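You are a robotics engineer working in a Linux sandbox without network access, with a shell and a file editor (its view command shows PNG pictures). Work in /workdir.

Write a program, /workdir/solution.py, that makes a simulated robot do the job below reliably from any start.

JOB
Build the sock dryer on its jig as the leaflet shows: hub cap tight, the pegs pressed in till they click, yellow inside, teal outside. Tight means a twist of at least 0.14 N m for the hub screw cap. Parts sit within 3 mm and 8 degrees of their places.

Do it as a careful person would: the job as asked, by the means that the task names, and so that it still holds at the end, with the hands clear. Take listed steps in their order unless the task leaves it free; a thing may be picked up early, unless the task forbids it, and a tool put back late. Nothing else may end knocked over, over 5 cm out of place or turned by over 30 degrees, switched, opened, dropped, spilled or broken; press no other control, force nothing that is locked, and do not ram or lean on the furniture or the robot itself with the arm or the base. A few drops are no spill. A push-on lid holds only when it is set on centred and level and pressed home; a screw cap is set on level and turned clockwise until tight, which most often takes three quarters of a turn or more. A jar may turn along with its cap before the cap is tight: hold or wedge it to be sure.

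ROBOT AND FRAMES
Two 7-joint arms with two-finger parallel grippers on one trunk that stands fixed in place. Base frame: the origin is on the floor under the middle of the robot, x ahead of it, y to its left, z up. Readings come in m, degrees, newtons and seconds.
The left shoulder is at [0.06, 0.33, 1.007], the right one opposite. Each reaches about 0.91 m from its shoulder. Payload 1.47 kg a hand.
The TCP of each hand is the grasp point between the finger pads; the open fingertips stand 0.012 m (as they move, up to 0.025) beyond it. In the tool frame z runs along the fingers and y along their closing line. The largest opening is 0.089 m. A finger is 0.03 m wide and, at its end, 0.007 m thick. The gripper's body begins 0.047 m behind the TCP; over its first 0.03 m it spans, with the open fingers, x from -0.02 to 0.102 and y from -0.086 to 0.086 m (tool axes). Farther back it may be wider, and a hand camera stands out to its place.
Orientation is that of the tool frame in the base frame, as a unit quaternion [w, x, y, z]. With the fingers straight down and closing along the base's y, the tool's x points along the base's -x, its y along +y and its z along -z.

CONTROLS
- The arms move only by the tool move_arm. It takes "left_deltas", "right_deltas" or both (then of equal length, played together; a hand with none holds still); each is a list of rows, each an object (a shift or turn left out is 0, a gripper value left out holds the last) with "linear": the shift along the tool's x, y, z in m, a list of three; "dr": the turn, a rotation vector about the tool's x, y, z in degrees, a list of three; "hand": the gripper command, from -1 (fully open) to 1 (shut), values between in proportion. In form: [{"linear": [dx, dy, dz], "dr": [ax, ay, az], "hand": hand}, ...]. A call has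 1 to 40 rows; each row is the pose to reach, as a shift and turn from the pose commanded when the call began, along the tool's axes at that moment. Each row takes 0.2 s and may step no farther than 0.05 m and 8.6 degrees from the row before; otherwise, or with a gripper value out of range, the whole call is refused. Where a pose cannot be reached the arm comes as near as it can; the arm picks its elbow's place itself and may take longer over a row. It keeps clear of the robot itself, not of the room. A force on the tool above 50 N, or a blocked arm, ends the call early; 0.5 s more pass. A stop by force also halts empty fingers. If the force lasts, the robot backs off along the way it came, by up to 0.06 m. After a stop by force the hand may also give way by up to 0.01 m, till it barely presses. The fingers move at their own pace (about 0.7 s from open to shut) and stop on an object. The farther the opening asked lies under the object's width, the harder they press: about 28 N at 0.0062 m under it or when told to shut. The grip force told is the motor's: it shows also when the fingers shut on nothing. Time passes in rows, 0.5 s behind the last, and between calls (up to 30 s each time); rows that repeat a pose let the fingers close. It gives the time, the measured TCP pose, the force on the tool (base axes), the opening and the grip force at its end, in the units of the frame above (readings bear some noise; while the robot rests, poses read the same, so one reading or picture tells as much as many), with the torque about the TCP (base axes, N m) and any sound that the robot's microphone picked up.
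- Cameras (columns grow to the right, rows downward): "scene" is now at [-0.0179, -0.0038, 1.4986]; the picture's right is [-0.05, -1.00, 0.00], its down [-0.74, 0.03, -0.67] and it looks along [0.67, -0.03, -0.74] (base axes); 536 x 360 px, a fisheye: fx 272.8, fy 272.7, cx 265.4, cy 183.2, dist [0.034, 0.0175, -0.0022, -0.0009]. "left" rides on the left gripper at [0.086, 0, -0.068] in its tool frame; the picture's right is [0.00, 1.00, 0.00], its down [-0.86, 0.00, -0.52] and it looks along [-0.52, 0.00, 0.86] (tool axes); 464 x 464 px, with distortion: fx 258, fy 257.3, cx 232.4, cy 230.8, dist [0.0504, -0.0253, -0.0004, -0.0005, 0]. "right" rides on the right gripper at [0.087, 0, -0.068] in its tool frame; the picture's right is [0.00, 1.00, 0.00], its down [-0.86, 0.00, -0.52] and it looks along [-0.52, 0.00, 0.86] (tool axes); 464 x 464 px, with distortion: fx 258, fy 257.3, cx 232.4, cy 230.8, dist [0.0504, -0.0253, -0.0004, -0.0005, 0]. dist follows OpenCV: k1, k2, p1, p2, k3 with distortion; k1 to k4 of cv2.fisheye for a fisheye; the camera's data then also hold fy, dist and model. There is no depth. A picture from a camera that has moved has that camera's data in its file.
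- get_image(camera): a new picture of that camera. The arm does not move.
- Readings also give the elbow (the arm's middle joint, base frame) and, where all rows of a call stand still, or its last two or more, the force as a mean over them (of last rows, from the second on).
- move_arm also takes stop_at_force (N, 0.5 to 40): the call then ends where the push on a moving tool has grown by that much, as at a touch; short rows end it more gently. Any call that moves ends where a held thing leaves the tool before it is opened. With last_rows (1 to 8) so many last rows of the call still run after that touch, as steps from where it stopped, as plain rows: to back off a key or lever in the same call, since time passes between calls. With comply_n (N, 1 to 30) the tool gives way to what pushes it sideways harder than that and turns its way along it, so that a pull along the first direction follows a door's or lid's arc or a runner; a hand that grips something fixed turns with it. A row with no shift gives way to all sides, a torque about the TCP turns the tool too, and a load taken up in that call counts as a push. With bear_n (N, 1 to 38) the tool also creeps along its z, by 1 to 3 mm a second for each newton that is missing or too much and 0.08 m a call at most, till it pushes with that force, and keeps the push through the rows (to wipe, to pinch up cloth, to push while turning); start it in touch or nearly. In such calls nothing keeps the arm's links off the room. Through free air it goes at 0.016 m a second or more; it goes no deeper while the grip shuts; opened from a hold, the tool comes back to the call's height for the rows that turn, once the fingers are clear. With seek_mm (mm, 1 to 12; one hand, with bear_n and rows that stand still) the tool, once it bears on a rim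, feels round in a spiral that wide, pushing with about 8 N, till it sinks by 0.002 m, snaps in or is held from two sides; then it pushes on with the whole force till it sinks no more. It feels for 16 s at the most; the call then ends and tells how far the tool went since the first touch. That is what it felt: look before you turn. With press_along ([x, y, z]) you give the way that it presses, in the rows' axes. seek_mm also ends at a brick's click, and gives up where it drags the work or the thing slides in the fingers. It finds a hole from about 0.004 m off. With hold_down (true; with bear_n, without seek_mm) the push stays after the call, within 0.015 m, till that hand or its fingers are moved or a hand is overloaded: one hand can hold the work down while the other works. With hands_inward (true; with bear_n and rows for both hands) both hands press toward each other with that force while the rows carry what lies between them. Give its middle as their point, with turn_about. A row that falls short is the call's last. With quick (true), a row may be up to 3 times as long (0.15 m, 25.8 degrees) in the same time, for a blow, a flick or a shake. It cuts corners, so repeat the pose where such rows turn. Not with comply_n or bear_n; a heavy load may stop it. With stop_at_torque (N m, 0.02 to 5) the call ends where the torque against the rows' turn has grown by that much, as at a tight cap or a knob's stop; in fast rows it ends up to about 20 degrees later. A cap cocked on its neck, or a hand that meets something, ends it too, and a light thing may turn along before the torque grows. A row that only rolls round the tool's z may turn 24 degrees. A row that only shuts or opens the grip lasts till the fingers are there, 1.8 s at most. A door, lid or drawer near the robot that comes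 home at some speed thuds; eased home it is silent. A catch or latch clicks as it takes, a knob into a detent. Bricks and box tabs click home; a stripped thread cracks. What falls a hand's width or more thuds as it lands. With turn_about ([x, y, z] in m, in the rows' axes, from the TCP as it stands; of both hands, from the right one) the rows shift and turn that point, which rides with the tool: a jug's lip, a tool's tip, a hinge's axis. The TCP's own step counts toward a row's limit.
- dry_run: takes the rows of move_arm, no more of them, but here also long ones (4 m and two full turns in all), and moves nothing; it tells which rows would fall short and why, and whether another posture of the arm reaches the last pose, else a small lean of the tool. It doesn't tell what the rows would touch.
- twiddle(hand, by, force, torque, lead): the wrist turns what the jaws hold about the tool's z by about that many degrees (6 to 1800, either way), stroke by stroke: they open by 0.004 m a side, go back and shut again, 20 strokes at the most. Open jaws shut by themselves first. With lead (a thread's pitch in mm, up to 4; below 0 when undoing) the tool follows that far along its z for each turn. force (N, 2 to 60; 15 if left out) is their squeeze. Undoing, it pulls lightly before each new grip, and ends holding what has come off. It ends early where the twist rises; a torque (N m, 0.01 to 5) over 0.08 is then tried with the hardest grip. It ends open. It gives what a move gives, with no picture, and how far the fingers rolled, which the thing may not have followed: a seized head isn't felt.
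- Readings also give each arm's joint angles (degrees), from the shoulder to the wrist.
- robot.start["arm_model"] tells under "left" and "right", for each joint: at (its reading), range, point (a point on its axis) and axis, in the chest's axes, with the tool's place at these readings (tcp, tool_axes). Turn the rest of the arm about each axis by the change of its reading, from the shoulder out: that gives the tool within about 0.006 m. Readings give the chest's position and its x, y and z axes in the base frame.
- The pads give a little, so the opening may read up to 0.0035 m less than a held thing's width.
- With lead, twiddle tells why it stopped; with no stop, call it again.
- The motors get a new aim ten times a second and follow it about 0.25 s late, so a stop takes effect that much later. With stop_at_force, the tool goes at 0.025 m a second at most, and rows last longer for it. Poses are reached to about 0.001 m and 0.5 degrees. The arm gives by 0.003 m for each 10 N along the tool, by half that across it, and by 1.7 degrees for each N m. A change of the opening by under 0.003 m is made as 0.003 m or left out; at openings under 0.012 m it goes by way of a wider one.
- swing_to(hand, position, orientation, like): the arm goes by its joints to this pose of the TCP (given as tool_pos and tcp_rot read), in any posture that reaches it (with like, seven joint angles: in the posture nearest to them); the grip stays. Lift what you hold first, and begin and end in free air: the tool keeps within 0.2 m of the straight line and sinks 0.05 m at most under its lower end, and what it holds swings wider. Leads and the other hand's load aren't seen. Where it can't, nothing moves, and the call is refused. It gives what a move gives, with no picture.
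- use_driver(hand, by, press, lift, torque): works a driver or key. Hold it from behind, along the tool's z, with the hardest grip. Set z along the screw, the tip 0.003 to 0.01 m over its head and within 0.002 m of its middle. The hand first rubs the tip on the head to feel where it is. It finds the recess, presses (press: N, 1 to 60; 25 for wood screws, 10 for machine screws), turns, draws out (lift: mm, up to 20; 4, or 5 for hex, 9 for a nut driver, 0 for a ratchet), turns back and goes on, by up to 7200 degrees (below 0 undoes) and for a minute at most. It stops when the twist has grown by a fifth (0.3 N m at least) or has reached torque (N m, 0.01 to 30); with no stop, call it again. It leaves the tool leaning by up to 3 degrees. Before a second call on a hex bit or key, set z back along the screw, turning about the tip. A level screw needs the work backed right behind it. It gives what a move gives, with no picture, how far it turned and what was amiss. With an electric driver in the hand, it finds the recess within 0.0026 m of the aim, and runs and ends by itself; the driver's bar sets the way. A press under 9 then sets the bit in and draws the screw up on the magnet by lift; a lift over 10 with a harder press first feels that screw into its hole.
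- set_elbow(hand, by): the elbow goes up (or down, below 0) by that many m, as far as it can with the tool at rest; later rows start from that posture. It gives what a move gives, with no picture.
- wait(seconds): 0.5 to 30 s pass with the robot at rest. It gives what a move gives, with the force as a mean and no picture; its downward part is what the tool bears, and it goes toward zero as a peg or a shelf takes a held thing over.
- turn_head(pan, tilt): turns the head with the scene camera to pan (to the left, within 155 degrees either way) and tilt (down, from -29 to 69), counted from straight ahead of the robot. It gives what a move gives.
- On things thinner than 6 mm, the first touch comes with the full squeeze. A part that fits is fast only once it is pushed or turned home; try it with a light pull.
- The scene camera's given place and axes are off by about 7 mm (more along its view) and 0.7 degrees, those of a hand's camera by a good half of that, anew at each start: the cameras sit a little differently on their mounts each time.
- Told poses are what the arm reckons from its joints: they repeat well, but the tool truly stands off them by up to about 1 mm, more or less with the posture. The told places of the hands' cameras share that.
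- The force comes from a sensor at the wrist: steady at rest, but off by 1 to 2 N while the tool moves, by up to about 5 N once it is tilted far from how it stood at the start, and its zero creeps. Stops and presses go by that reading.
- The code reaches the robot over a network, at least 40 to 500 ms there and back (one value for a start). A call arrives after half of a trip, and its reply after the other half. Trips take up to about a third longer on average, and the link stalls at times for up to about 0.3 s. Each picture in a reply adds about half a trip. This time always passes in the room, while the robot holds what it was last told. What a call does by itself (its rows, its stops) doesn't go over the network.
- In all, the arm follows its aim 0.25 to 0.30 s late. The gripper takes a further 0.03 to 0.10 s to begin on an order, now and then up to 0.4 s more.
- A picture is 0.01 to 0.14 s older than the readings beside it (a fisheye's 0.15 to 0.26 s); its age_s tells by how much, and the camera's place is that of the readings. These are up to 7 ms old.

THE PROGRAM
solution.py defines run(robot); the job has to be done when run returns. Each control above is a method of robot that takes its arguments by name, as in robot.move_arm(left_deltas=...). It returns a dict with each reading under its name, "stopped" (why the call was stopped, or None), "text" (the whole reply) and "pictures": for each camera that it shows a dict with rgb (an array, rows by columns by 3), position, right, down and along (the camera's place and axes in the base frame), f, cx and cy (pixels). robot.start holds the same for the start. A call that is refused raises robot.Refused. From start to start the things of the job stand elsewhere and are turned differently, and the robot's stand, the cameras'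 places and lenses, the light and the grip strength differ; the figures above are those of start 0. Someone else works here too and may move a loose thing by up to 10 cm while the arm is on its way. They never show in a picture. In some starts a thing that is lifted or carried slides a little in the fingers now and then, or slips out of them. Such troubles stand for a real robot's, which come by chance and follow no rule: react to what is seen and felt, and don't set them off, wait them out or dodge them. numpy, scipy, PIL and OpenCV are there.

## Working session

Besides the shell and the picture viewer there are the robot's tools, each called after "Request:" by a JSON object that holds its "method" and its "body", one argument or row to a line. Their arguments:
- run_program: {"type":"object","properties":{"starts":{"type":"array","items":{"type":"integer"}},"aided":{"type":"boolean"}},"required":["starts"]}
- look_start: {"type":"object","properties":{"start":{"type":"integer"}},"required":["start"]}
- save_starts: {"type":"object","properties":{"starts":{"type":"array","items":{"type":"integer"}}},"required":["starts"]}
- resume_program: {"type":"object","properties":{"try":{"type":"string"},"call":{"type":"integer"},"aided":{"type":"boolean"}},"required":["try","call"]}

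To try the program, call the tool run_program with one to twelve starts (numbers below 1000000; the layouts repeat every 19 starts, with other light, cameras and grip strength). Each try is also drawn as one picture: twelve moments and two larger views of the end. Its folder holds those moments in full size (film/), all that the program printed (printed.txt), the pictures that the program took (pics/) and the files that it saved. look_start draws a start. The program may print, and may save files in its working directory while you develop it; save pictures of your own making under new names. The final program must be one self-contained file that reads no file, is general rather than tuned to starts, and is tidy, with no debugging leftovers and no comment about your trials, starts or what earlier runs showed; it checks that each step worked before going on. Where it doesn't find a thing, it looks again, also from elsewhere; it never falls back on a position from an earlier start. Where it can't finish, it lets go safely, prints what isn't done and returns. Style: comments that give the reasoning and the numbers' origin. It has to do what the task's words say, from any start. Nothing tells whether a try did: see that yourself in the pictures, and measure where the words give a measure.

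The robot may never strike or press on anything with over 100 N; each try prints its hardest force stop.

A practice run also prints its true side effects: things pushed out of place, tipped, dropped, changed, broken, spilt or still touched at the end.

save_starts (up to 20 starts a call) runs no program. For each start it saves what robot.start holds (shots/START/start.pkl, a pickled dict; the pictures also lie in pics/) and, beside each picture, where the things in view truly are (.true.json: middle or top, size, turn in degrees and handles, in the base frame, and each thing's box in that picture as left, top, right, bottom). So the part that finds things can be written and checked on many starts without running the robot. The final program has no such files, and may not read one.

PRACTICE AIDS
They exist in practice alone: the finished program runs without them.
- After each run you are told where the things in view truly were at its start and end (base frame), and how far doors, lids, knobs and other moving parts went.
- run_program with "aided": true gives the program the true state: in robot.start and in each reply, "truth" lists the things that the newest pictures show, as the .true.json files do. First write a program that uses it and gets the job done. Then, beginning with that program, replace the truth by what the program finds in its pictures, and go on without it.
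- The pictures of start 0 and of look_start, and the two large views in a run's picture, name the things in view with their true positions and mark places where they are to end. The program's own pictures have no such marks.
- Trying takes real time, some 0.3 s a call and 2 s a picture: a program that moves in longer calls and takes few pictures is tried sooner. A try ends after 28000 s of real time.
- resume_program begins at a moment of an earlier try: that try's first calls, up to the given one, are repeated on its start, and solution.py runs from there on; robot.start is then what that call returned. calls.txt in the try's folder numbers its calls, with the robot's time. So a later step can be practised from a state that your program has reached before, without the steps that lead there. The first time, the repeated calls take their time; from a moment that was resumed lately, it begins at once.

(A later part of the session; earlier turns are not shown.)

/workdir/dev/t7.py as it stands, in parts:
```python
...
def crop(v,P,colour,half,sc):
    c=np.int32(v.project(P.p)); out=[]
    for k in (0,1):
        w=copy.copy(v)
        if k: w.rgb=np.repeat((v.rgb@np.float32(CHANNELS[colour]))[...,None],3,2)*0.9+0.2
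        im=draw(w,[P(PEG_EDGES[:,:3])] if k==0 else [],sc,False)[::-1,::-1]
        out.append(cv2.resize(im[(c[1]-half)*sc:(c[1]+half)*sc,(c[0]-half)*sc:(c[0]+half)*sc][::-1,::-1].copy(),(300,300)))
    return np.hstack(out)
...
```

View /workdir/runs/055_start139/film.png

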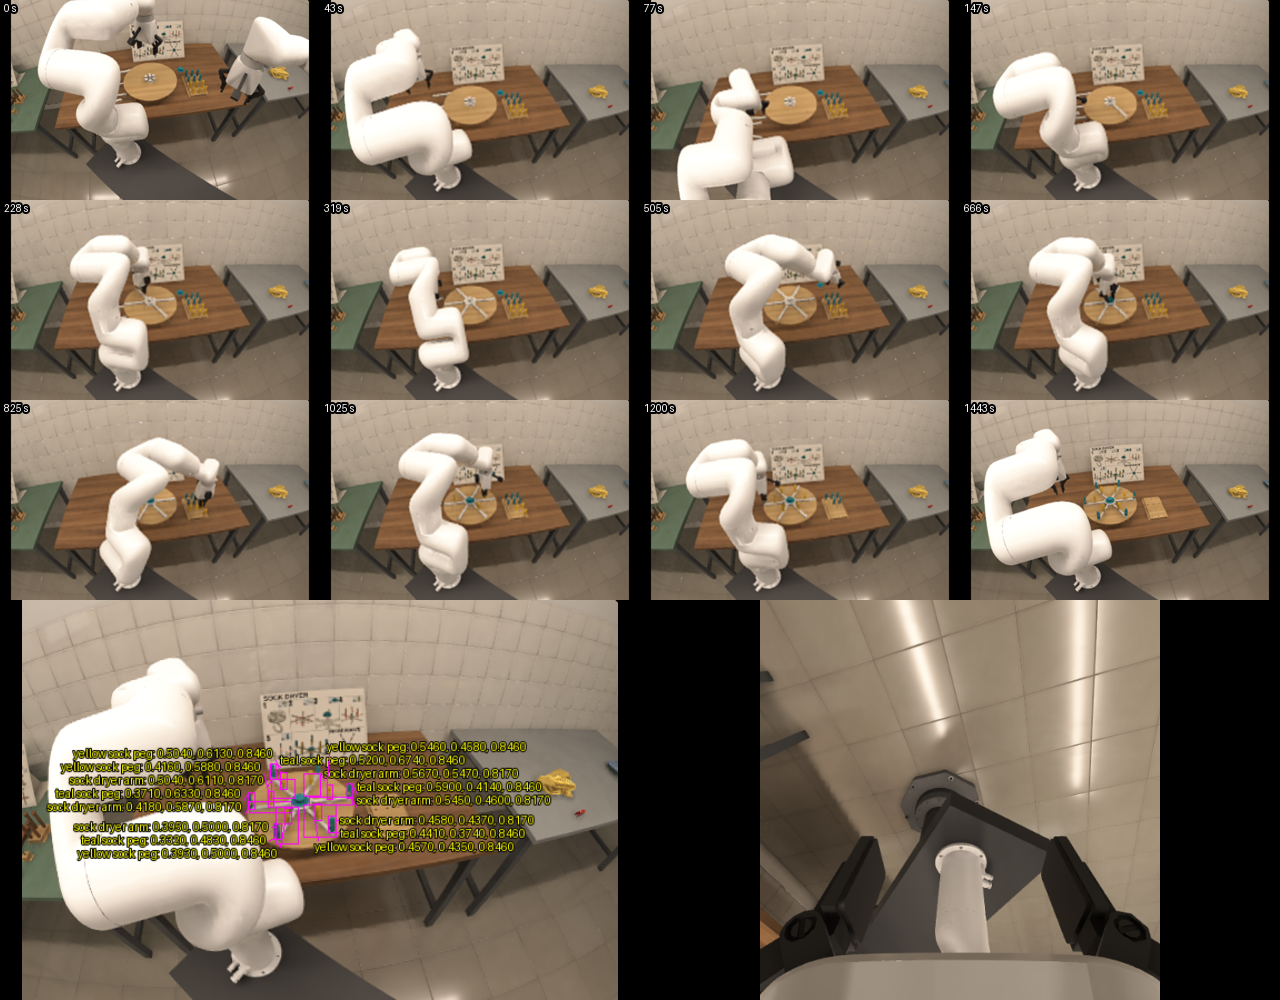

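View /workdir/runs/055_start109/film.png

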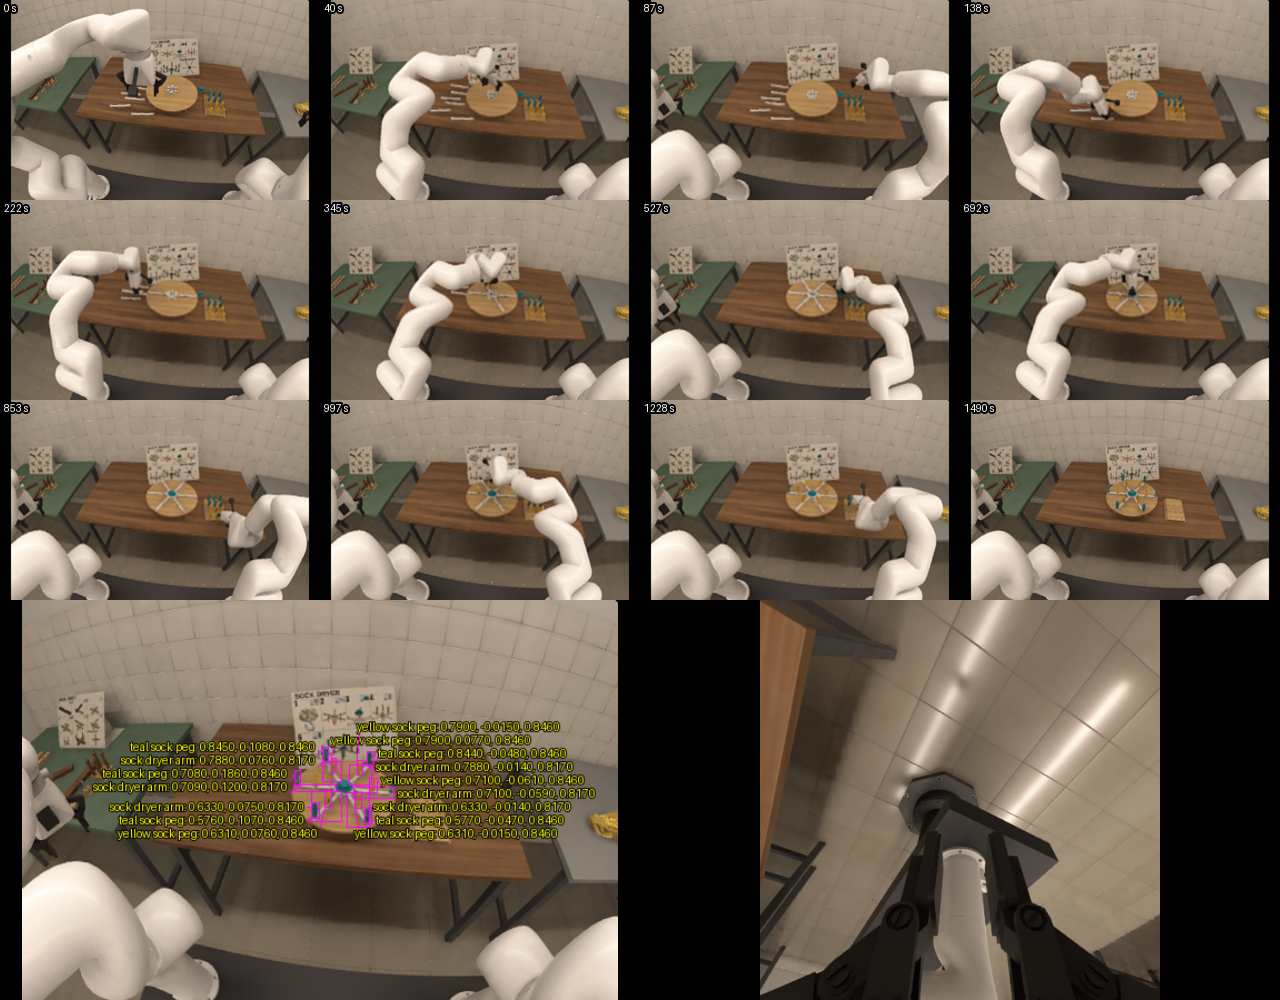

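```bash
cd /workdir; for s in 107 109 139; do echo "== $s"; awk '{print $4}' runs/055_start$s/calls.txt | sort | uniq -c; awk 'NF>4' runs/055_start$s/calls.txt | head -20; ls runs/055_start$s/pics | wc -l; ls runs/055_start$s/film; done; grep -n "was stopped\|fell short\|not where it was\|missed the cap\|no clear way" solution.py
```

```text
== 107
     94 get_image
    514 move_arm
    163 swing_to
      1 turn_head
     92 wait
194
00_0s.png
01_44s.png
02_76s.png
03_137s.png
04_220s.png
05_340s.png
06_468s.png
07_653s.png
08_807s.png
09_995s.png
10_1163s.png
11_1403s.png
== 109
    107 get_image
    552 move_arm
    178 swing_to
      1 turn_head
    105 wait
220
00_0s.png
01_40s.png
02_87s.png
03_138s.png
04_222s.png
05_345s.png
06_527s.png
07_692s.png
08_853s.png
09_997s.png
10_1228s.png
11_1490s.png
== 139
    130 get_image
    553 move_arm
    166 swing_to
      1 turn_head
    128 wait
266
00_0s.png
01_43s.png
02_77s.png
03_147s.png
04_228s.png
05_319s.png
06_505s.png
07_666s.png
08_825s.png
09_1025s.png
10_1200s.png
11_1443s.png
987:        """Runs through the poses, one a row; tells whether the call was stopped."""
1003:        """A straight move, in calls of 40 rows at the most; tells whether it was stopped."""
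1017:                raise Trouble(f'the {self.side} hand was stopped on its way')
1022:            raise Trouble(f'the {self.side} hand fell short')
1121:        raise Trouble(f'the {self.side} hand has no clear way to its goal')
1160:                raise Trouble(f'the {self.side} hand was stopped in a swing')
1510:            raise Trouble(f'the {kind.name} is not where it was')
1775:        raise Trouble(f'the {part.kind.name} is not where it was put')
1936:                    raise Trouble('the fingers missed the cap')
```

```bash
cd /workdir; sed -n 980,1175p solution.py; sed -n 1895,2049p solution.py
```

```text
            if self.fits([option], self.opening, load=self.load, gap=10 * MM) and self.posture(option) is not None:
                return option
        raise Trouble(f'the {self.side} hand has no place to look from')

    # ------------------------------------------------------------------------------ moves

    def play(self, poses, opening=None, **options):
        """Runs through the poses, one a row; tells whether the call was stopped."""
        here = self.aim.inverse
        rows = [{'linear': (here * pose).p.tolist(), 'dr': rotvec((here * pose).R).tolist()} for pose in poses]
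        if opening is not None:
            for row in rows:
                row['hand'] = float(np.clip(1 - 2 * opening / FULL_OPENING, -1, 1))
        reply = self.link.call('move_arm', **{self.side + '_deltas': rows}, **options)
        # The robot takes the measured pose as its new aim after a stop or a shortfall.
        self.aim = self.pose if reply['stopped'] or 'out of reach' in reply['text'] else poses[-1]
        return bool(reply['stopped'])

    def grip(self, opening):
        if abs(opening - self.opening) > 1.5 * MM:
            self.play([self.aim] * 2, opening)

    def line(self, pose, step=25 * MM, opening=None, **options):
        """A straight move, in calls of 40 rows at the most; tells whether it was stopped."""
        for _ in range(8):
            poses = between(self.aim, pose, step, 7)
            if self.play(poses[:40], opening, **options):
                return True
            if len(poses) <= 40:
                break
        return False

    def move(self, pose, careful=False, opening=None):
        """A straight move through free air.  Near things it goes slowly and stops at a touch."""
        touch = {'stop_at_force': 6} if careful else {}
        for _ in range(2):  # after a push the aim may be off at first
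            if self.line(pose, (5 if careful else 25) * MM, opening, **touch):
                raise Trouble(f'the {self.side} hand was stopped on its way')
            if length(self.pose.p - pose.p) < 2 * MM:
                return
            self.aim = self.pose
        if length(self.pose.p - pose.p) > 4 * MM:
            raise Trouble(f'the {self.side} hand fell short')

    def touch(self, pose, beyond):
        """Comes down towards a pose until something is felt; tells how far above the pose that was."""
        for _ in range(2):  # a chamfer may stop it once
            self.line(pose + -beyond * UP, 2 * MM, stop_at_force=4)
            if self.pose.p[2] < pose.p[2] + 2 * MM:
                break
        return self.pose.p[2] - pose.p[2]

    def feel(self, pose, limit, steps=3):
        """Sets the part down at a pose; tells whether it found its hole or pin.

        Where it stands higher than the limit it may have slid in the fingers, which it can only do along
        the pads.  So it is tried so many steps of 2 mm both ways along them, and left at the lowest place."""
        heights, step = {}, 0
        for _ in range(2 * steps + 6):
            heights[step] = self.touch(pose + 2 * MM * step * heading(pose.yaw), 4 * MM)
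            if heights[step] < limit:
                return True
            # Touches repeat to 0.4 mm, and a chamfer lets a part down by 1.5 mm.
            best = min(heights, key=heights.get)
            found = max(heights.values()) - heights[best] > 0.9 * MM
            others = (best - 1, best + 1) if found else sorted(range(steps, -steps - 1, -1), key=abs)
            untried = [other for other in others if other not in heights]
            if not untried and (not found or heights[step] < heights[best] + 0.3 * MM):
                return found
            step, clear = (untried + [best])[0], (max(heights.values()) + 4 * MM) * UP
            self.play([Pose(np.r_[self.pose.p[:2], pose.p[2]], pose.R) + clear] * 3)
            self.play([pose + 2 * MM * step * heading(pose.yaw) + clear + rise * UP for rise in (3 * MM, 0)])
        return False

    def press(self, pose):
        """Pushes down towards a pose, harder and harder until a snap is heard; tells whether it was.

        Under 12 N a stud sinks 2 mm into the mouth of its socket; if it does not, it stands on the rim.
        The push grows by only 0.6 to 1 N for each millimetre of aim, and it bends the arm aside and tilts
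        the tool.  So each step also takes out most of what the tool has strayed from its line.  Once the
        stud is in the mouth, that line moves over to the pose, which sets upright a peg that has slid."""
        rest, first, sunk = self.force[2], self.pose, 0
        for _ in range(26):
            here = self.pose
            sunk += here.p[2] < first.p[2] - 1 * MM
            line = first.towards(pose, min(1, sunk / 3))
            spare = (37 if sunk else 13) - (self.force[2] - rest)  # push fits take up to about 35 N
            if spare < 1 or here.p[2] < pose.p[2] - 8 * MM:
                break
            if here.p[2] - self.aim.p[2] < 28 * MM:
                back = Pose(0.7 * (line.p - here.p) * [1, 1, 0], rot(0.7 * rotvec(pose.R @ here.R.T)))
                self.play([Pose(self.aim.p + back.p - 3 * MM * UP, back.R @ self.aim.R)])
            else:  # an arm that ends a row 35 mm short counts as blocked, so the rest is one slow row
                self.play(between(self.aim, here.towards(self.aim, 2), 45 * MM, 8)[:1], stop_at_force=spare)
            if self.link.heard('snap', 'click'):
                return True
        return False

    def ease(self, pose):
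        """Lets the push die down to 1 or 2 N while the tool goes over a pose."""
        end = Pose(np.r_[pose.p[:2], self.pose.p[2] - 1 * MM], pose.R)
        self.play([self.aim.towards(end, share) for share in np.sin(np.linspace(0, np.pi / 2, 13)[1:]) ** 2])

    def clearance(self, joints):
        """Of the gripper, its load and the forearm in a posture."""
        return min(self.gap(self.forward(joints)[0], self.opening, load=self.load), self.room.gap(self.links(joints)))

    def swing_is_clear(self, start, end, gap):
        postures = np.linspace(start, end, int(np.abs(end - start).max() / 2.5) + 2)
        return all(self.clearance(joints) >= gap for joints in postures)

    def legs(self, start, end, halvings=3):
        """Postures after start up to end, so near each other that a swing between them is almost straight.

        In a swing the joints turn in step.  Where that arc would stray by 0.2 m or sag by 0.05 m, the robot
        refuses it or takes another way than the one that was checked."""
        postures = np.linspace(start, end, 9)
        poses = [self.forward(joints)[0] for joints in postures]
        off = np.array([pose.p for pose in poses]) - np.linspace(poses[0].p, poses[-1].p, 9)
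        if not halvings or np.linalg.norm(off, axis=1).max() < 0.1 and off[:, 2].min() > -20 * MM:
            return [end]
        middle = self.solve(self.raised(poses[4], -off[4, 2]), postures[4], postures[4, 2])
        middle = postures[4] if middle is None else middle
        return self.legs(start, middle, halvings - 1) + self.legs(middle, end, halvings - 1)

    def ladder(self, pose, joints):
        """Heights above a pose at which the arm is in free air, each with a posture like the one given."""
        rungs = [(height, self.solve(self.raised(pose, height), joints, joints[2]))
                 for height in np.array([0, 20, 40, 65, 90, 120, 160, 210, 260]) * MM]
        return [(height, joints) for height, joints in rungs
                if joints is not None and self.clearance(joints) >= SWING_GAP + 2 * MM]

    def route(self, starts, ends):
        """Postures that lead up one ladder, across and down the other, no higher than need be."""
        now = self.reading('joint angles')
        for (up, first), (down, last) in sorted(itertools.product(starts, ends),
                                                key=lambda pair: pair[0][0] + pair[1][0]):
            stops = [now] + [first] * bool(up) + [last] + [ends[0][1]] * bool(down > ends[0][0])
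            route = [joints for leg in itertools.pairwise(stops) for joints in self.legs(*leg)]
            if all(self.swing_is_clear(*leg, SWING_GAP) for leg in itertools.pairwise([now] + route)):
                return route
        raise Trouble(f'the {self.side} hand has no clear way to its goal')

    def travel(self, goal):
        """Goes to a pose, no higher than need be, so that a part would not fall far.

        On straight moves the arm picks its own posture, and on long ones its elbow may sink to the table.
        So they only lead into free air and out of it, and swings by the joints do the rest."""
        here = self.pose
        if (length(goal.p - here.p) < 0.1 and length(rotvec(here.R.T @ goal.R)) < 12
                and self.fits(between(here, goal, 10 * MM, 4), self.opening, load=self.load, gap=8 * MM)):
            return self.move(goal)
        final = self.posture(goal)
        ends = [] if final is None else self.ladder(goal, final)
        for _ in range(10):
            now = self.reading('joint angles')
            starts = self.ladder(self.forward(now)[0], now)
            if not starts or not ends:
                break
            if starts[0][0]:
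                self.move(self.raised(self.pose, starts[0][0] + 4 * MM))
            elif all(self.swing(joints) for joints in self.route(starts, ends)):
                return self.move(goal, careful=self.gap(goal, self.opening, load=self.load) < SWING_GAP)
        raise Trouble(f'the {self.side} hand cannot reach its goal')

    def swing(self, joints):
        """Swings to a posture, if the way there is clear from where the arm truly is; tells whether it got there."""
        now = self.reading('joint angles')
        if not self.swing_is_clear(now, joints, SWING_GAP - 5 * MM):
            return False
        for share in (1, 0.5, 0.25):  # a swing that is refused is often taken in parts
            like = now + share * (joints - now)
            pose = self.forward(like)[0]
            try:
                reply = self.link.call('swing_to', hand=self.side, position=pose.p.tolist(), like=like.tolist(),
                                       orientation=np.roll(Rotation.from_matrix(pose.R).as_quat(), 1).tolist())
            except Trouble:
                continue
            self.aim = self.pose if reply['stopped'] else pose
            if reply['stopped']:
                raise Trouble(f'the {self.side} hand was stopped in a swing')
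            return share == 1
        raise Trouble(f'the {self.side} arm refuses to swing')


# ---------------------------------------------------------------------------------- the bench

CELL = 5 * MM  # of the map of the table, which reaches 0.5 m from the hub
BEYOND = round(0.6 / CELL)  # the map's column 0.1 m behind the hub


class Bench:
    """The jig, the table round it and the loose parts on it, as the hands' cameras have seen them."""

    def __init__(self, robot):
        self.link = Link(robot)
        start[:2] = line.inverse(guess.p)[:2] / MM
        match = fit([view], 'white', lambda x: [placed(ARM_EDGES, view.pose.inverse * line * offset(x))],
                    (2, 1.5, 0.8, 0, 0, 3), (3, 2, 1.5), start)
        if match.score < 0.5 or match.seen < 0.15:
            raise Trouble('the arm in the hub is not seen well')
        return line * offset(match.value)

    # ------------------------------------------------------------------------------ the cap

    def tighten(self):
        """Turns the cap down in strokes with the hand that needs to lean least.

        A stroke stops at 0.12 N m.  Small steps then go on to 0.19 N m: the 0.14 asked for, and a margin
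        for the wrist's sensor."""
        def at(hand, cap, angle, lean):  # the fingertips keep 3 mm over the flange, or they would turn it back
            return pinch(cap + 5 * MM * UP, hand.azimuth(cap) + angle, lean, CAP.width)

        cap = self.seat(CAP, 0).p
        ways = [(lean - sweep / 2, hand, lean, sweep)
                for hand, lean, sweep in itertools.product(self.workers, range(0, 46, 3), (54, 39, 24))
                if all(hand.effort(at(hand, cap, angle, lean), CAP.opening, [(CAP, 0)]) < np.inf
                       for angle in (-sweep, 0, sweep))]
        if not ways:
            raise Trouble('no hand can turn the cap')
        _, hand, lean, sweep = min(ways, key=lambda way: way[0])
        self.use(hand).grip(CAP.opening)
        turned = 0
        while turned < 6 * 360:  # it takes about three turns
            hand.travel(hand.vantage(at(hand, cap, 0, lean), cap + CAP_EDGES[:, :3]))
            match = fit_pose([hand.look()], 'teal', CAP_EDGES, level(cap), (2, 2, 3, 0, 0, 0), (6, 4, 2, 1.5))
            if match.score < 0.6:
                raise Trouble('the cap is not on its post')
            cap, angle = match.value.p, 0
            hand.travel(hand.raised(at(hand, cap, 0, lean), 30 * MM))
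            if hand.line(at(hand, cap, 0, lean), 4 * MM, stop_at_force=4):  # the picture tells the height badly
                cap = cap + (hand.pose.p[2] - at(hand, cap, 0, lean).p[2] + 3 * MM) * UP
            hand.move(at(hand, cap, 0, lean))
            for _ in range(360 // (2 * sweep)):
                hand.play([at(hand, cap, step, lean) for step in np.linspace(angle, sweep, 17)[1:]])
                hand.grip(0)
                if abs(hand.opening - CAP.width) > 2.5 * MM:
                    raise Trouble('the fingers missed the cap')
                rest = hand.reading('ft_torque')[2]
                stopped = hand.play([at(hand, cap, step, lean) for step in np.arange(sweep - 3, -sweep - 1, -3)],
                                    stop_at_torque=0.12)
                angle = wrap(hand.pose.yaw - hand.azimuth(cap)) if stopped else -sweep
                for _ in range(12 if stopped else 0):
                    angle -= 1.5
                    hand.play([at(hand, cap, angle, lean)])
                    self.tight = hand.reading('ft_torque')[2] - rest > 0.19
                    if self.tight:
                        hand.play([hand.pose])
                        break
                turned += sweep - angle
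                hand.grip(CAP.opening)
                if self.tight:
                    break
            hand.move(hand.raised(hand.aim, 30 * MM))
            if self.tight:
                return self.room.put((CAP, 0), *CAP.solids(self.hub))
        raise Trouble('the cap does not get tight')

    # ------------------------------------------------------------------------------ the whole

    def back_off(self, hand):
        """Takes a hand back from what it touches; tells whether it still holds a part."""
        hand.aim = hand.pose
        if hand.part is not None and not hand.part.fills(hand.opening):
            hand.part = None
        if hand.part is None and hand.reading('grip_force') > 5:
            hand.grip(hand.opening + 12 * MM)
        if hand.gap(hand.pose, hand.opening, load=hand.load) < 20 * MM:
            hand.move(hand.raised(hand.pose, 30 * MM), careful=True)
        return hand.part is not None

    def free(self, hand):
        """Empties a hand: its part goes back where it came from, or else onto free table, or else straight down."""
        for put_down in (lambda: self.set_down(hand, hand.part.pose), lambda: self.lay_aside(hand)):
            if not self.back_off(hand):
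                return
            with contextlib.suppress(Trouble):
                return put_down()
        if self.back_off(hand):
            hand.touch(Pose(np.r_[hand.pose.p[:2], self.room.table], hand.pose.R), 0)
            self.let_go(hand)

    def recover(self):
        """After a trouble, frees the hands and looks at everything afresh."""
        for hand in self.hands:
            self.free(hand)
        if not self.ready:
            return
        views = self.survey()
        missing = [kind for kind, slots in self.open.items() for _ in range(len(slots) - len(self.loose(kind)))]
        if missing:  # then the board and the table before it count too
            views += filter(None, [self.look_at(self.frame([x, y, BOARD - TABLE]), 0.3)
                                   for x, y in ((-0.2, -0.08), (0, -0.08), (0, 0.08), (-0.2, 0.08))])
        for kind in missing[:3]:
            self.seek(kind, views)

    def persist(self, step, done):
        """Repeats a step until it is done, with a fresh look after each trouble."""
        muddled = False
        for _ in range(60):
            try:
                if muddled:
                    self.recover()
                    muddled = False
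                if done():
                    return
                step()
            except Trouble as trouble:
                self.troubles += 1
                if self.troubles > 5:
                    raise
                print(f'Looking again, as {trouble}.')
                muddled = True
        raise Trouble('it makes no headway')

    def build(self):
        self.persist(self.set_up, lambda: self.ready)
        for kind in (ARM, CAP, YELLOW, TEAL):
            self.persist(lambda: self.fit_one(kind), lambda: not self.open[kind])
            if kind is CAP:
                self.persist(self.tighten, lambda: self.tight)

    def withdraw(self):
        """Leaves the hands empty and clear of the work."""
        for hand in self.hands:
            try:
                self.free(hand)
                self.park(hand)
            except Trouble as trouble:
                print(f'The {hand.side} hand stays where it is, as {trouble}.')

    def undone(self):
        return ([f'{len(slots)} x {kind.name} still to be fitted' for kind, slots in self.open.items() if slots]
                + ['the cap is not tight'] * (not self.tight) + self.flaws)


def on_socket(arm, kind):
    """The pose of a peg that is home in its socket of an arm."""
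    return arm * Pose([SOCKETS[kind is TEAL], 0, SOCKET_TOP + PEG_LENGTH - STUD_LENGTH])


def run(robot):
    job = Job(robot)
    try:
        job.build()
    except Trouble as trouble:
        print(f'Giving up, as {trouble}.')
    finally:
        job.withdraw()
        undone = job.undone()
        print(f'Not done: {"; ".join(undone)}.' if undone else 'The sock dryer is built.')
```

```bash
cd /workdir; for s in 139 109; do echo "== $s"; awk '{k=substr($4,1,1); if($4=="get_image") printf "[%d@%d]",$1,$2; else printf "%s",k}' runs/055_start$s/calls.txt; echo; done; ls runs/055_start139/pics | head -12
```

```text
== 139
[1@0][2@0]smssmtw[10@12]smw[14@17]smw[18@21]smw[22@26]ssmw[27@34]smw[31@39]smssssmw[40@50]mw[43@52]ssssmsmw[52@66]smw[56@69]smw[60@73]smw[64@78]smw[68@81]smw[72@85]msmw[77@105]mmmmw[83@112]sssmw[89@121]smmmmmmw[98@133]ssmw[103@138]mmmmw[109@145]ssmw[114@150]mmmmmmw[122@160]ssmw[127@168]mmmmw[133@175]sssmw[139@183]mmmmmmw[147@194]ssmw[152@201]mmmmw[158@209]sssmw[164@215]mmmmmmw[172@226]msssmw[179@234]mmmmmmmmsmw[191@251]msmw[196@259]mmmmw[202@267]ssmw[207@273]mmmmmmmw[216@285]msssmw[223@292]mmmmmmmmsmw[235@310]msmw[240@317]mmmmw[246@324]ssmw[251@330]mmmmmmw[259@341]mssmw[265@352]mmmmmmmsmw[276@368]smw[280@372]smw[284@375]ssmw[289@383]smw[293@387]smw[297@390]mmsmw[303@413]smw[307@418]smw[311@421]ssmw[316@428]smw[320@432]smw[324@436]mmsmw[330@458]smw[334@462]smw[338@466]ssmw[343@472]smw[347@475]smw[351@481]mmsmw[357@503]smw[361@507]smw[365@510]ssmw[370@516]smw[374@520]smw[378@525]msssmw[385@548]mmmmw[391@555]msmw[396@563]mmmmmmsmw[406@576]mmmmmmmmmmmmmmmmmsmw[427@629]mmmmmmmmmmmmmmmmmsmw[448@682]mmmmmmmmmmmmmmmmmsmw[469@735]mmmmmmmmmmmmmmmmmmsmw[491@769]mmmmw[497@777]msssmw[504@787]mmmmmmmmmmmmmmmmsmw[524@816]mmmmw[530@823]msmmsmw[538@833]smw[542@837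]smw[546@842]ssmw[551@848]smw[555@852]smw[559@857]smw[563@875]smw[567@879]smw[571@883]smw[575@887]smw[579@892]smw[583@896]ssmw[588@903]sssmw[594@910]ssmw[599@917]mssmw[605@930]mmmmssssmmmmmmmsssmw[626@960]mmmmw[632@968]msmw[637@975]mmmmmmmmmmmmmmmsmw[656@1003]mmmmw[662@1010]mssmw[668@1018]mmmmmmmmmmmmmmmmsmw[688@1047]mmmmw[694@1055]mssmw[700@1061]mmmmmmmmmmmmmmmsmw[719@1087]mmmmw[725@1095]msmw[730@1102]mmmmmmmmmmmmmmmmmsmw[751@1131]mmmmw[757@1139]mssmw[763@1145]mmmmmmmmmmmmmmmmmsmw[784@1175]mmmmw[790@1183]msssmw[797@1193]mmmmmmmmmmmmmmmmmssmw[819@1224]mmmmw[825@1232]msmw[830@1238]mmmmmmmmmmmmmmmsmw[849@1264]mmmmw[855@1272]mssmw[861@1279]mmmmmmmmmmmmmmmmmsmw[882@1308]mmmmw[888@1316]msssmw[895@1325]mmmmmmmmmmmmmmmmsmw[915@1353]mmmmw[921@1361]mssmw[927@1369]mmmmmmmmmmmmmmssssmw[948@1400]mmmmw[954@1408]mssmw[960@1416]mmmmmmmmmmmmmmmmsm
== 109
[1@0][2@0]ssmsmtw[10@13]ssmw[15@19]smw[19@24]smw[23@29]ssmw[28@37]smw[32@42]ssmssmw[40@55]smw[44@59]smw[48@64]ssmw[53@73]smw[57@78]smw[61@83]smw[65@88]smw[69@92]ssmsmw[76@104]smw[80@108]smw[84@113]msmw[89@137]mmmmw[95@145]msmw[100@151]mmmmmmw[108@162]sssmw[114@172]mmmmw[120@180]sssmw[126@190]smmmmmmw[135@204]sssmw[141@211]mmmmw[147@219]mssmw[153@228]mmmmmmw[161@240]sssmw[167@248]mssmssmw[176@262]smw[180@267]smw[184@272]ssmmsmw[192@286]smw[196@290]smw[200@294]msmw[205@316]mmmmw[211@324]sssmw[217@331]smmmmmmw[226@345]mssmw[232@360]mmmmmmmmsmw[244@377]mmw[248@384]mmmmmmmmsmw[260@404]msmw[265@412]mmmmw[271@420]sssmw[277@429]smmmmmmw[286@444]mssmw[292@451]mmmmmmmmsmw[304@472]msmw[309@480]mmmmw[315@488]sssmw[321@497]mmmmmmw[329@509]ssmmssmw[338@523]mmmmw[344@531]ssmw[349@539]mmmmmmssmmssmw[364@563]mmmmmmmmmmmmmmmmsmw[384@618]mmmmmmmmmmmmmmmmmsmw[405@674]mmmmmmmmmmmmmmmmmsmw[426@730]mmmmmmmmmmmmmmmmssmmssmw[451@773]mmmmw[457@781]mmmsmw[464@790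]smw[468@794]smw[472@799]ssmmsmw[480@812]smw[484@817]smw[488@821]ssmmssmw[497@850]mmmmw[503@858]mssssmw[511@869]mmmmmmmmmmmmmmmmsssmw[533@902]mmmmw[539@910]mssssmw[547@920]mmmmmmmmmmmmmmmmmmmmmsssmw[574@959]mmmmw[580@967]msssmw[587@977]mmmmmmmmmmmmmmmmmmmmmmmsmw[614@1015]mmmmw[620@1024]mssmw[626@1031]mmmmmmmmmmmmmmmmmmsmw[648@1063]mmmmw[654@1071]msssmw[661@1079]mmmmmmmmmmmmmmmmmmmsssmw[686@1114]mmmmw[692@1123]mssmw[698@1129]mmmmmmmmmmmmmmmsssmw[719@1161]mmmmw[725@1170]msssssmw[734@1183]mmmmmmmmmmmmmmmmmsssssmw[759@1221]mmmmw[765@1229]msssssmw[774@1241]mmmmmmmmmmmmmmmmmmmmmssssmw[802@1282]mmmmw[808@1290]msssmw[815@1300]mmmmmmmmmmmmmmmmmssssmw[839@1336]mmmmw[845@1345]mssmw[851@1353]msmmmmmmmmmmmmmmmmmssmw[875@1388]mmmmw[881@1396]msssmw[888@1407]mmmmmmmmmmmmmmmmmsssmw[911@1441]mmmmw[917@1449]mssmw[923@1457]mmmmmmmmmmmmmmmmmssm
000_left.json
000_left.png
000_right.json
000_right.png
000_scene.json
000_scene.png
001_left.json
001_left.png
002_right.json
002_right.png
012_scene.json
012_scene.png
```

```bash
cd /workdir; ls runs/055_start139/pics/*.png | xargs -n1 basename | tr '\n' ' '; echo; ls runs/055_start109/pics/*.png | xargs -n1 basename | tr '\n' ' '; echo; awk '$4=="get_image"{printf "%s ",$1}' runs/055_start139/calls.txt; echo;  sed -n 525,538p runs/055_start139/calls.txt; sed -n 452,464p runs/055_start109/calls.txt; sed -n 1480,1560p solution.py
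```

```text
000_left.png 000_right.png 000_scene.png 001_left.png 002_right.png 012_scene.png 016_left.png 021_left.png 026_left.png 032_left.png 037_left.png 048_right.png 051_right.png 063_left.png 067_left.png 072_left.png 077_left.png 081_left.png 086_left.png 092_left.png 099_left.png 1009_left.png 1016_left.png 1022_left.png 106_left.png 117_left.png 122_left.png 129_left.png 135_left.png 144_left.png 150_left.png 157_left.png 164_left.png 173_left.png 178_left.png 185_left.png 191_left.png 200_left.png 208_left.png 221_left.png 227_left.png 233_left.png 239_left.png 248_left.png 256_left.png 269_left.png 274_left.png 281_left.png 286_left.png 295_left.png 301_left.png 313_left.png 317_left.png 322_left.png 327_left.png 331_left.png 335_left.png 342_left.png 346_left.png 350_left.png 356_left.png 360_left.png 364_left.png 371_left.png 375_left.png 379_left.png 384_left.png 388_left.png 393_left.png 399_left.png 404_left.png 408_left.png 413_left.png 417_left.png 421_left.png 429_left.png 435_left.png 440_left.png 451_left.png 473_left.png 496_left.png 518_left.png 541_left.png 547_left.png 555_left.png 575_left.png 581_left.png 590_left.png 594_left.png 598_left.png 603_left.png 607_left.png 611_left.png 616_left.png 620_left.png 624_left.png 628_left.png 632_left.png 636_left.png 641_left.png 647_left.png 652_left.png 659_left.png 680_left.png 686_left.png 692_left.png 711_left.png 717_left.png 723_left.png 744_left.png 750_left.png 756_left.png 776_left.png 782_left.png 787_left.png 808_left.png 815_left.png 821_left.png 842_left.png 848_left.png 855_left.png 878_left.png 884_left.png 889_left.png 909_left.png 915_left.png 921_left.png 942_left.png 948_left.png 955_left.png 976_left.png 982_left.png 988_left.png 
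000_left.png 000_right.png 000_scene.png 001_left.png 002_right.png 012_scene.png 018_left.png 023_left.png 028_left.png 034_left.png 039_left.png 049_right.png 054_right.png 059_right.png 065_right.png 070_right.png 075_right.png 080_right.png 085_right.png 094_left.png 098_left.png 103_left.png 109_left.png 116_left.png 122_left.png 131_left.png 138_left.png 145_left.png 152_left.png 162_left.png 169_left.png 175_left.png 182_left.png 191_left.png 198_left.png 208_right.png 212_right.png 216_right.png 225_left.png 229_left.png 234_left.png 240_left.png 246_left.png 253_left.png 263_left.png 269_left.png 282_left.png 287_left.png 300_left.png 305_left.png 311_left.png 318_left.png 327_left.png 334_left.png 346_left.png 352_left.png 358_left.png 364_left.png 373_left.png 382_right.png 389_right.png 394_right.png 410_left.png 432_left.png 454_left.png 477_left.png 503_right.png 509_right.png 516_right.png 520_right.png 524_right.png 533_left.png 537_left.png 541_left.png 550_right.png 557_right.png 565_right.png 588_right.png 594_right.png 602_right.png 630_right.png 636_right.png 643_right.png 671_right.png 677_right.png 683_right.png 706_right.png 712_right.png 719_right.png 745_right.png 751_right.png 757_right.png 778_right.png 785_right.png 794_right.png 819_right.png 826_right.png 835_right.png 863_right.png 869_right.png 877_right.png 901_right.png 907_right.png 913_right.png 938_right.png 944_right.png 951_right.png 975_right.png 981_right.png 987_right.png 
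1 2 10 14 18 22 27 31 40 43 52 56 60 64 68 72 77 83 89 98 103 109 114 122 127 133 139 147 152 158 164 172 179 191 196 202 207 216 223 235 240 246 251 259 265 276 280 284 289 293 297 303 307 311 316 320 324 330 334 338 343 347 351 357 361 365 370 374 378 385 391 396 406 427 448 469 491 497 504 524 530 538 542 546 551 555 559 563 567 571 575 579 583 588 594 599 605 626 632 637 656 662 668 688 694 700 719 725 730 751 757 763 784 790 797 819 825 830 849 855 861 882 888 895 915 921 927 948 954 960 
525 816.9 s move_arm
526 819.4 s move_arm
527 820.6 s move_arm
528 822.5 s move_arm
529 823.6 s wait
530 823.7 s get_image
531 824.9 s move_arm
532 826.3 s swing_to
533 827.6 s move_arm
534 829.2 s move_arm
535 831.2 s swing_to
536 832.1 s move_arm
537 833.2 s wait
538 833.3 s get_image
452 774.3 s move_arm
453 776.5 s move_arm
454 777.9 s move_arm
455 779.8 s move_arm
456 781.0 s wait
457 781.2 s get_image
458 782.7 s move_arm
459 784.1 s move_arm
460 785.9 s move_arm
461 787.9 s swing_to
462 788.9 s move_arm
463 790.1 s wait
464 790.3 s get_image
                    held = grip.inverse * part.pose
                    for slot, turn in itertools.product(self.open[kind], kind.turns):
                        pose = self.seat(kind, slot) * level([0, 0, 0], turn) * held.inverse
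                        effort = (taking + hand.effort(pose, kind.opening, rise=28 * MM + part.slack / 2)
                                  + self.troubles * self.dice.random())
                        options[slot].append((effort, grip, pose, Plan(hand, part, held, slot, turn)))
            best = [next((option for option in sorted(ways, key=lambda option: option[0])[:30] if option[0] < np.inf
                          and all(hand.posture(pose) is not None for pose in option[1:3])), None)
                    for ways in options.values()]
            if any(best):
                return max(filter(None, best), key=lambda option: option[0])[3]

    # ------------------------------------------------------------------------------ taking

    def measure(self, hand, part, pose):
        """Looks at a part from above a pose of the tool; tells whether it lies where it was thought to."""
        kind = part.kind
        hand.travel(hand.vantage(pose, part.pose(kind.corners if part.fallen else kind.edges[:, :3])))
        view = hand.look()
        self.remove_part(part)
        if part.fallen:
            clues = self.clues([view], kind, part.middle)
            match = shape_match(clues, kind, fit_shape(clues, kind, part.pose, STEPS[:3])[1])
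        else:
            match = part.refit(self.showing(view, part.middle))
        # An arm on its back shows three quarters of the edges of an upright one.
        there = match.seen > 0.3 and match.score > (0.8 if kind is ARM and not part.fallen else 0.5)
        change = part.pose.inverse * match.value
        self.move_part(part, match.value if there else part.pose)
        if not there:
            raise Trouble(f'the {kind.name} is not where it was')
        if part.stands and not part.fallen:
            self.note_hole(part)
        return length(change.p) < 5 * MM and length(rotvec(change.R)) < 4

    def take(self, hand, part, held):
        """Grips a part so that it has this pose in the tool frame; tells whether it did."""
        kind = part.kind
        self.use(hand).grip(kind.opening)
        if not self.measure(hand, part, part.pose * held.inverse):
            return False
        grip = part.pose * held.inverse
        top = max(solid[3] for solid in kind.solids(part.pose))
        above = top + 6 * MM - grip(gripper_hull(kind.opening)[:, :3])[:, 2].min()
        hand.travel(hand.raised(grip, above + 4 * MM))
        hand.move(grip, careful=True)
        hand.grip(0)
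        if not part.fills(hand.opening):
            hand.grip(kind.opening)
            raise Trouble(f'the fingers missed the {kind.name}')
        self.remove_part(part)
        hand.part, hand.held = part, hand.pose.inverse * part.pose
        hand.held.p[1] -= hand.held(kind.handles[0])[1]  # the fingers centre it
        return True

    def lift(self, hand):
        """Lifts the part a little, too little to catch under the board, and puts it back if it is held amiss."""
        grip = hand.aim
        hand.move(grip + 28 * MM * UP, careful=True)
        try:
            self.check_hold(hand, hand.look())
        except Trouble:
            hand.touch(grip, 0)
            self.let_go(hand)
            raise

    def let_go(self, hand):
        """Opens the fingers and draws them up, clear of the part; if one is under it, back first."""
        kind, hand.part = hand.part.kind, None
        hand.grip(kind.opening)
        if abs(hand.pose.R[2, 1]) > 0.7:
            hand.move(hand.pose * Pose(-35 * MM * UP), careful=True)
        hand.move(hand.raised(hand.pose, 14 * MM), careful=True)
        hand.move(hand.raised(hand.pose, 26 * MM))

    def check_hold(self, hand, view):
        """Makes sure that the part is still in the fingers, and notes how it lies there."""
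        kind = hand.part.kind
        if not hand.part.fills(hand.opening):
            raise Trouble(f'the {kind.name} has slipped out of the fingers')
        pose = view.told * hand.camera.inverse
```

```bash
cd /workdir; python3 - <<'E'
from PIL import Image, ImageDraw
def sheet(s,names,out):
    W=320
    im=Image.new('RGB',(W*4,W*((len(names)+3)//4)))
    for i,n in enumerate(names):
        p=Image.open(f'runs/055_start{s}/pics/{n}.png').convert('RGB').resize((W,W))
        ImageDraw.Draw(p).text((4,4),n,fill=(255,0,0))
        im.paste(p,(W*(i%4),W*(i//4)))
    im.save(out)
sheet(139,['313_left','317_left','322_left','429_left','575_left','581_left','590_left','594_left','598_left','647_left','652_left','659_left'],'/tmp/s139.png')
sheet(109,['191_left','198_left','229_left','240_left','503_right','509_right','516_right','520_right','524_right','533_left','550_right','557_right'],'/tmp/s109.png')
E
```

```text
(no output)
```

View /tmp/s139.png

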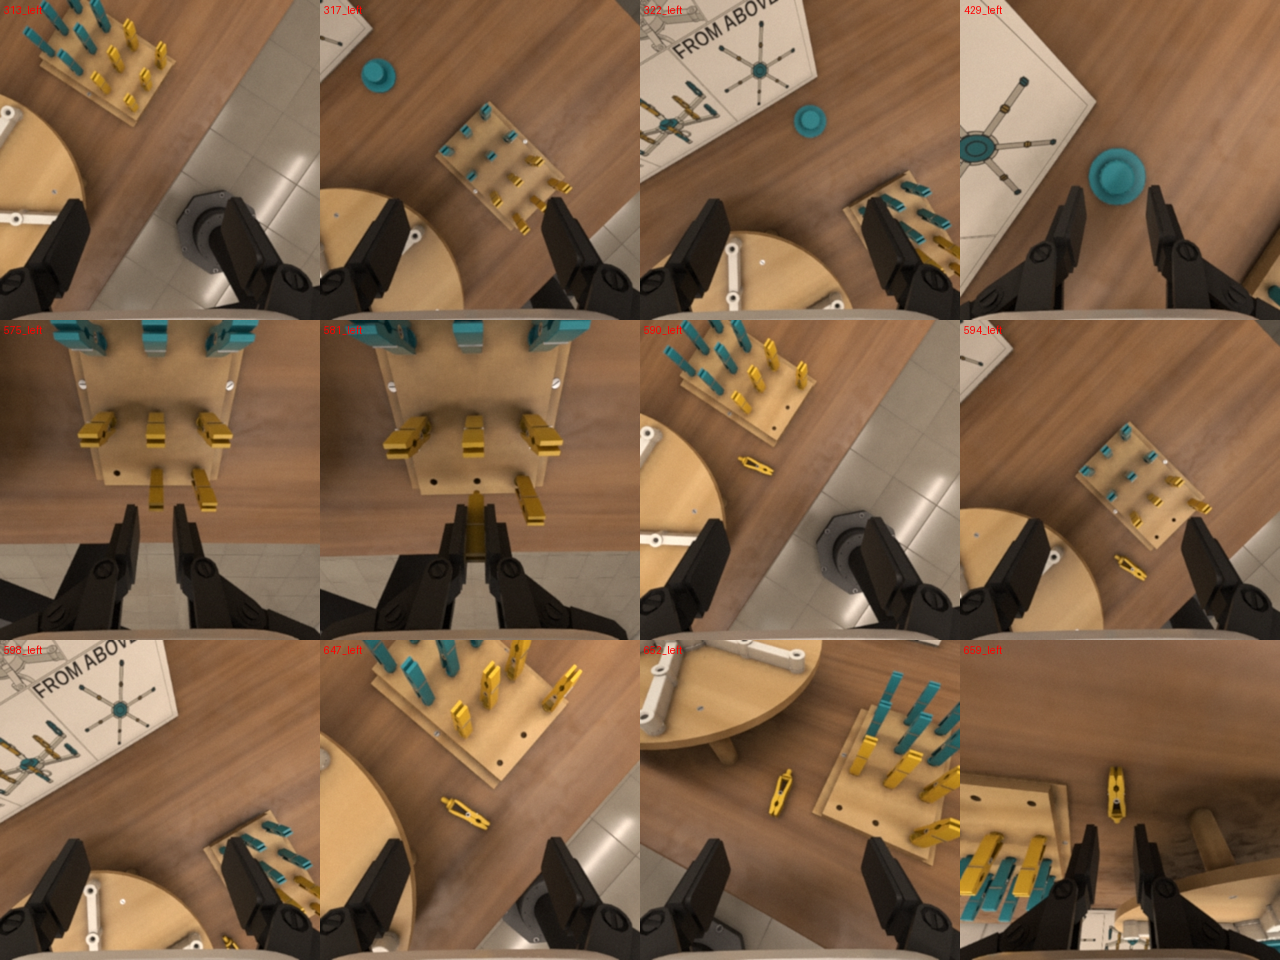

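View /tmp/s109.png

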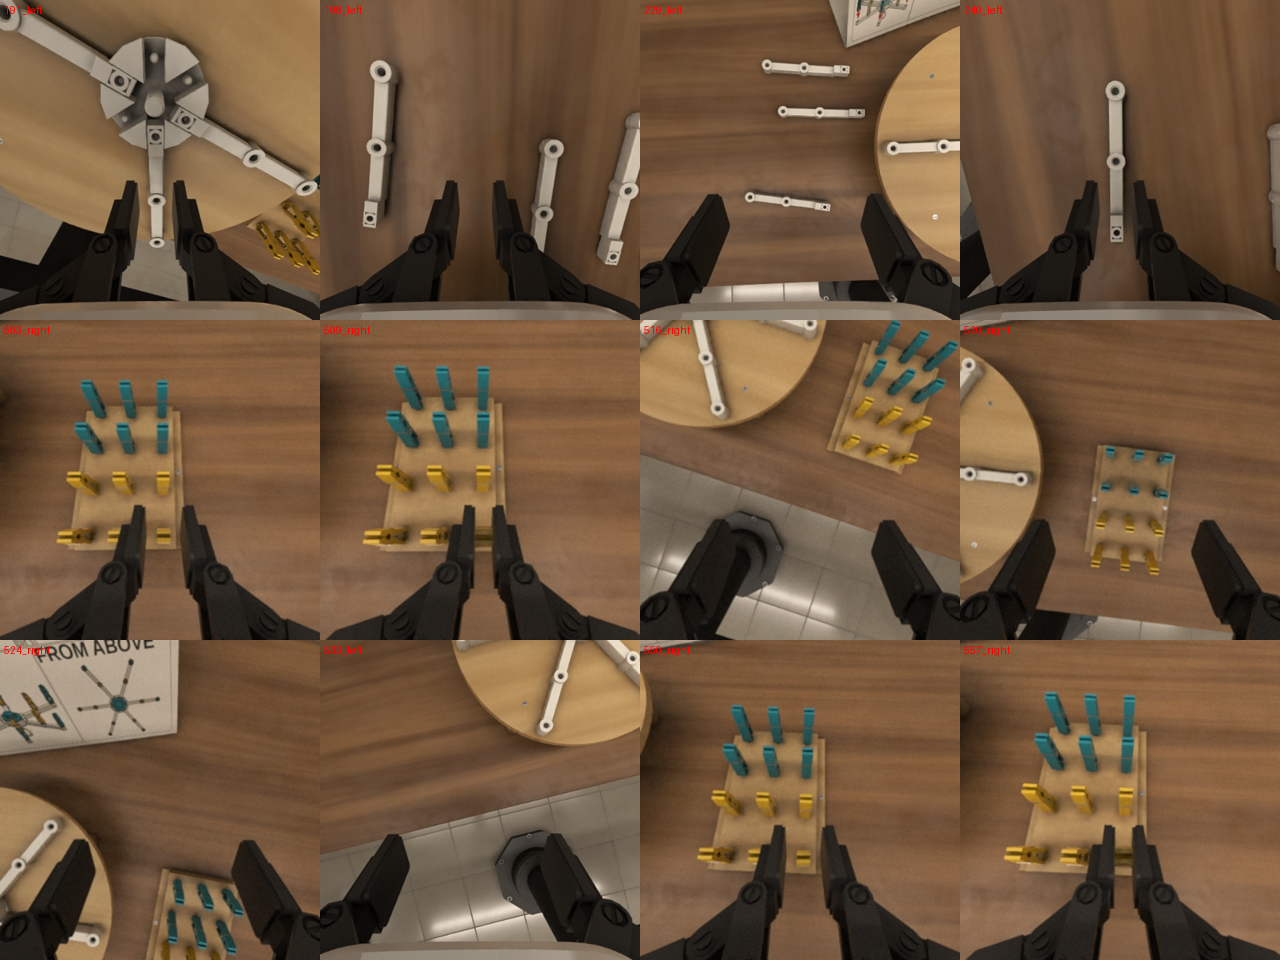

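```bash
cd /workdir; python3 - <<'E'
from PIL import Image, ImageDraw
import glob, numpy as np, cv2
ds=sorted(glob.glob('runs/055_start*'))
im=Image.new('RGB',(4*400,3*330))
for i,d in enumerate(ds):
    f=sorted(glob.glob(d+'/film/11_*'))[0]
    p=Image.open(f).convert('RGB'); a=np.array(p)
    h=cv2.cvtColor(a,cv2.COLOR_RGB2HSV)
    m=((h[...,0]>82)&(h[...,0]<102)&(h[...,1]>130)&(h[...,2]>50))
    H,W=m.shape
    m[:, :W//4]=0; m[:,3*W//4:]=0
    dens=cv2.blur(m.astype(np.float32),(W//8,W//10))
    y,x=np.unravel_index(dens.argmax(),dens.shape)
    r=W//7
    c=p.crop((x-r,y-int(r*.825),x+r,y+int(r*.825))).resize((400,330),Image.LANCZOS)
    ImageDraw.Draw(c).text((4,4),d[-3:],fill=(255,0,0))
    im.paste(c,(400*(i%4),330*(i//4)))
    print(d,p.size)
im.save('/tmp/ends.png')
E
s=107; awk '{k=substr($4,1,1); if($4=="get_image") printf "[%d@%d]",$1,$2; else printf "%s",k}' runs/055_start$s/calls.txt; echo; grep -nE "open\(|np\.load|pickle|truth|import " solution.py
```

```text
runs/055_start102 (640, 400)
runs/055_start103 (640, 400)
runs/055_start104 (640, 400)
runs/055_start105 (640, 400)
runs/055_start106 (640, 400)
runs/055_start107 (640, 400)
runs/055_start108 (640, 400)
runs/055_start109 (640, 400)
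runs/055_start110 (640, 400)
runs/055_start139 (640, 400)
[1@0][2@0]ssmsmtw[10@14]ssmw[15@22]smw[19@27]smw[23@32]ssmw[28@40]smw[32@46]ssmssmw[40@59]smw[44@65]smw[48@70]ssmw[53@79]smw[57@84]smw[61@90]smw[65@94]smw[69@99]ssmsmw[76@111]smw[80@116]smw[84@121]mssmw[90@143]mmmmw[96@151]ssmw[101@157]mmmmmmw[109@169]sssmw[115@179]mmmmw[121@187]ssssmw[128@199]smmmmmmw[137@214]sssmw[143@222]mmmmw[149@231]ssmw[154@239]mmmmmmw[162@251]sssmw[168@260]mmmmw[174@269]sssmw[180@275]mmmmmmw[188@288]sssmw[194@298]mmmmw[200@307]sssmw[206@315]mmmmmmw[214@327]msssmw[221@336]mmmmmmmmsmw[233@360]msmw[238@369]mmmmw[244@377]sssmw[250@386]smmmmmmw[259@400]ssmmssmw[268@415]mmmmw[274@423]sssmw[280@432]mmmmmmssmmssmw[295@457]mmmmmmmmmmmmmmmmsmw[315@513]mmmmmmmmmmmmmmmmsmw[335@568]mmmmmmmmmmmmmmmmmsmw[356@628]mmmmmmmmmmmmmmmssmmssmw[380@670]mmmmw[386@679]mssssmw[394@691]mmmmmmmmmmmmmmmmsssmw[416@726]mmmmw[422@735]mssssmw[430@747]mmmmmmmmmmmmmmmmssmw[451@781]mmmmw[457@790]msssmw[464@800]mmmmmmmmmmmmmmmmmmsmw[486@834]mmmmw[492@843]mssmw[498@851]mmmmmmmmmmmmmmmmmmmmmsmw[523@887]mmmmw[529@895]msssmw[536@904]mmmmmmmmmmmmmmmmmmsssmw[560@939]mmmmw[566@948]mssmw[572@955]mmmmmmmmmmmmmmmsssmw[593@987]mmmmw[599@996]msssssmw[608@1008]mmmmmmmmmmmmmmmmmmmmmmssssmw[637@1051]mmmmw[643@1059]msssssmw[652@1073]mmmmmmmmmmmmmmmmmmmmmssssmw[680@1115]mmmmw[686@1123]msssmw[693@1133]mmmmmmmmmmmmmmmmmmmmmmmsssmw[722@1175]mmmmw[728@1185]mssmw[734@1193]mmmmmmmmmmmmmmmmmsmw[755@1225]mmmmw[761@1234]msssmw[768@1243]mmmmmmmmmmmmmmmmmmmmsssmmmmsmw[799@1290]smw[803@1295]smw[807@1300]ssmmsmw[815@1313]smw[819@1317]smw[823@1322]ssmmssmw[832@1350]mmmmw[838@1359]mssmw[844@1368]mmmmmmmmmmmmmmmmmssm
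9:import collections
10:import contextlib
11:import copy
12:import functools
13:import itertools
15:import cv2
16:import numpy as np
17:from scipy.optimize import least_squares
18:from scipy.spatial.transform import Rotation
```

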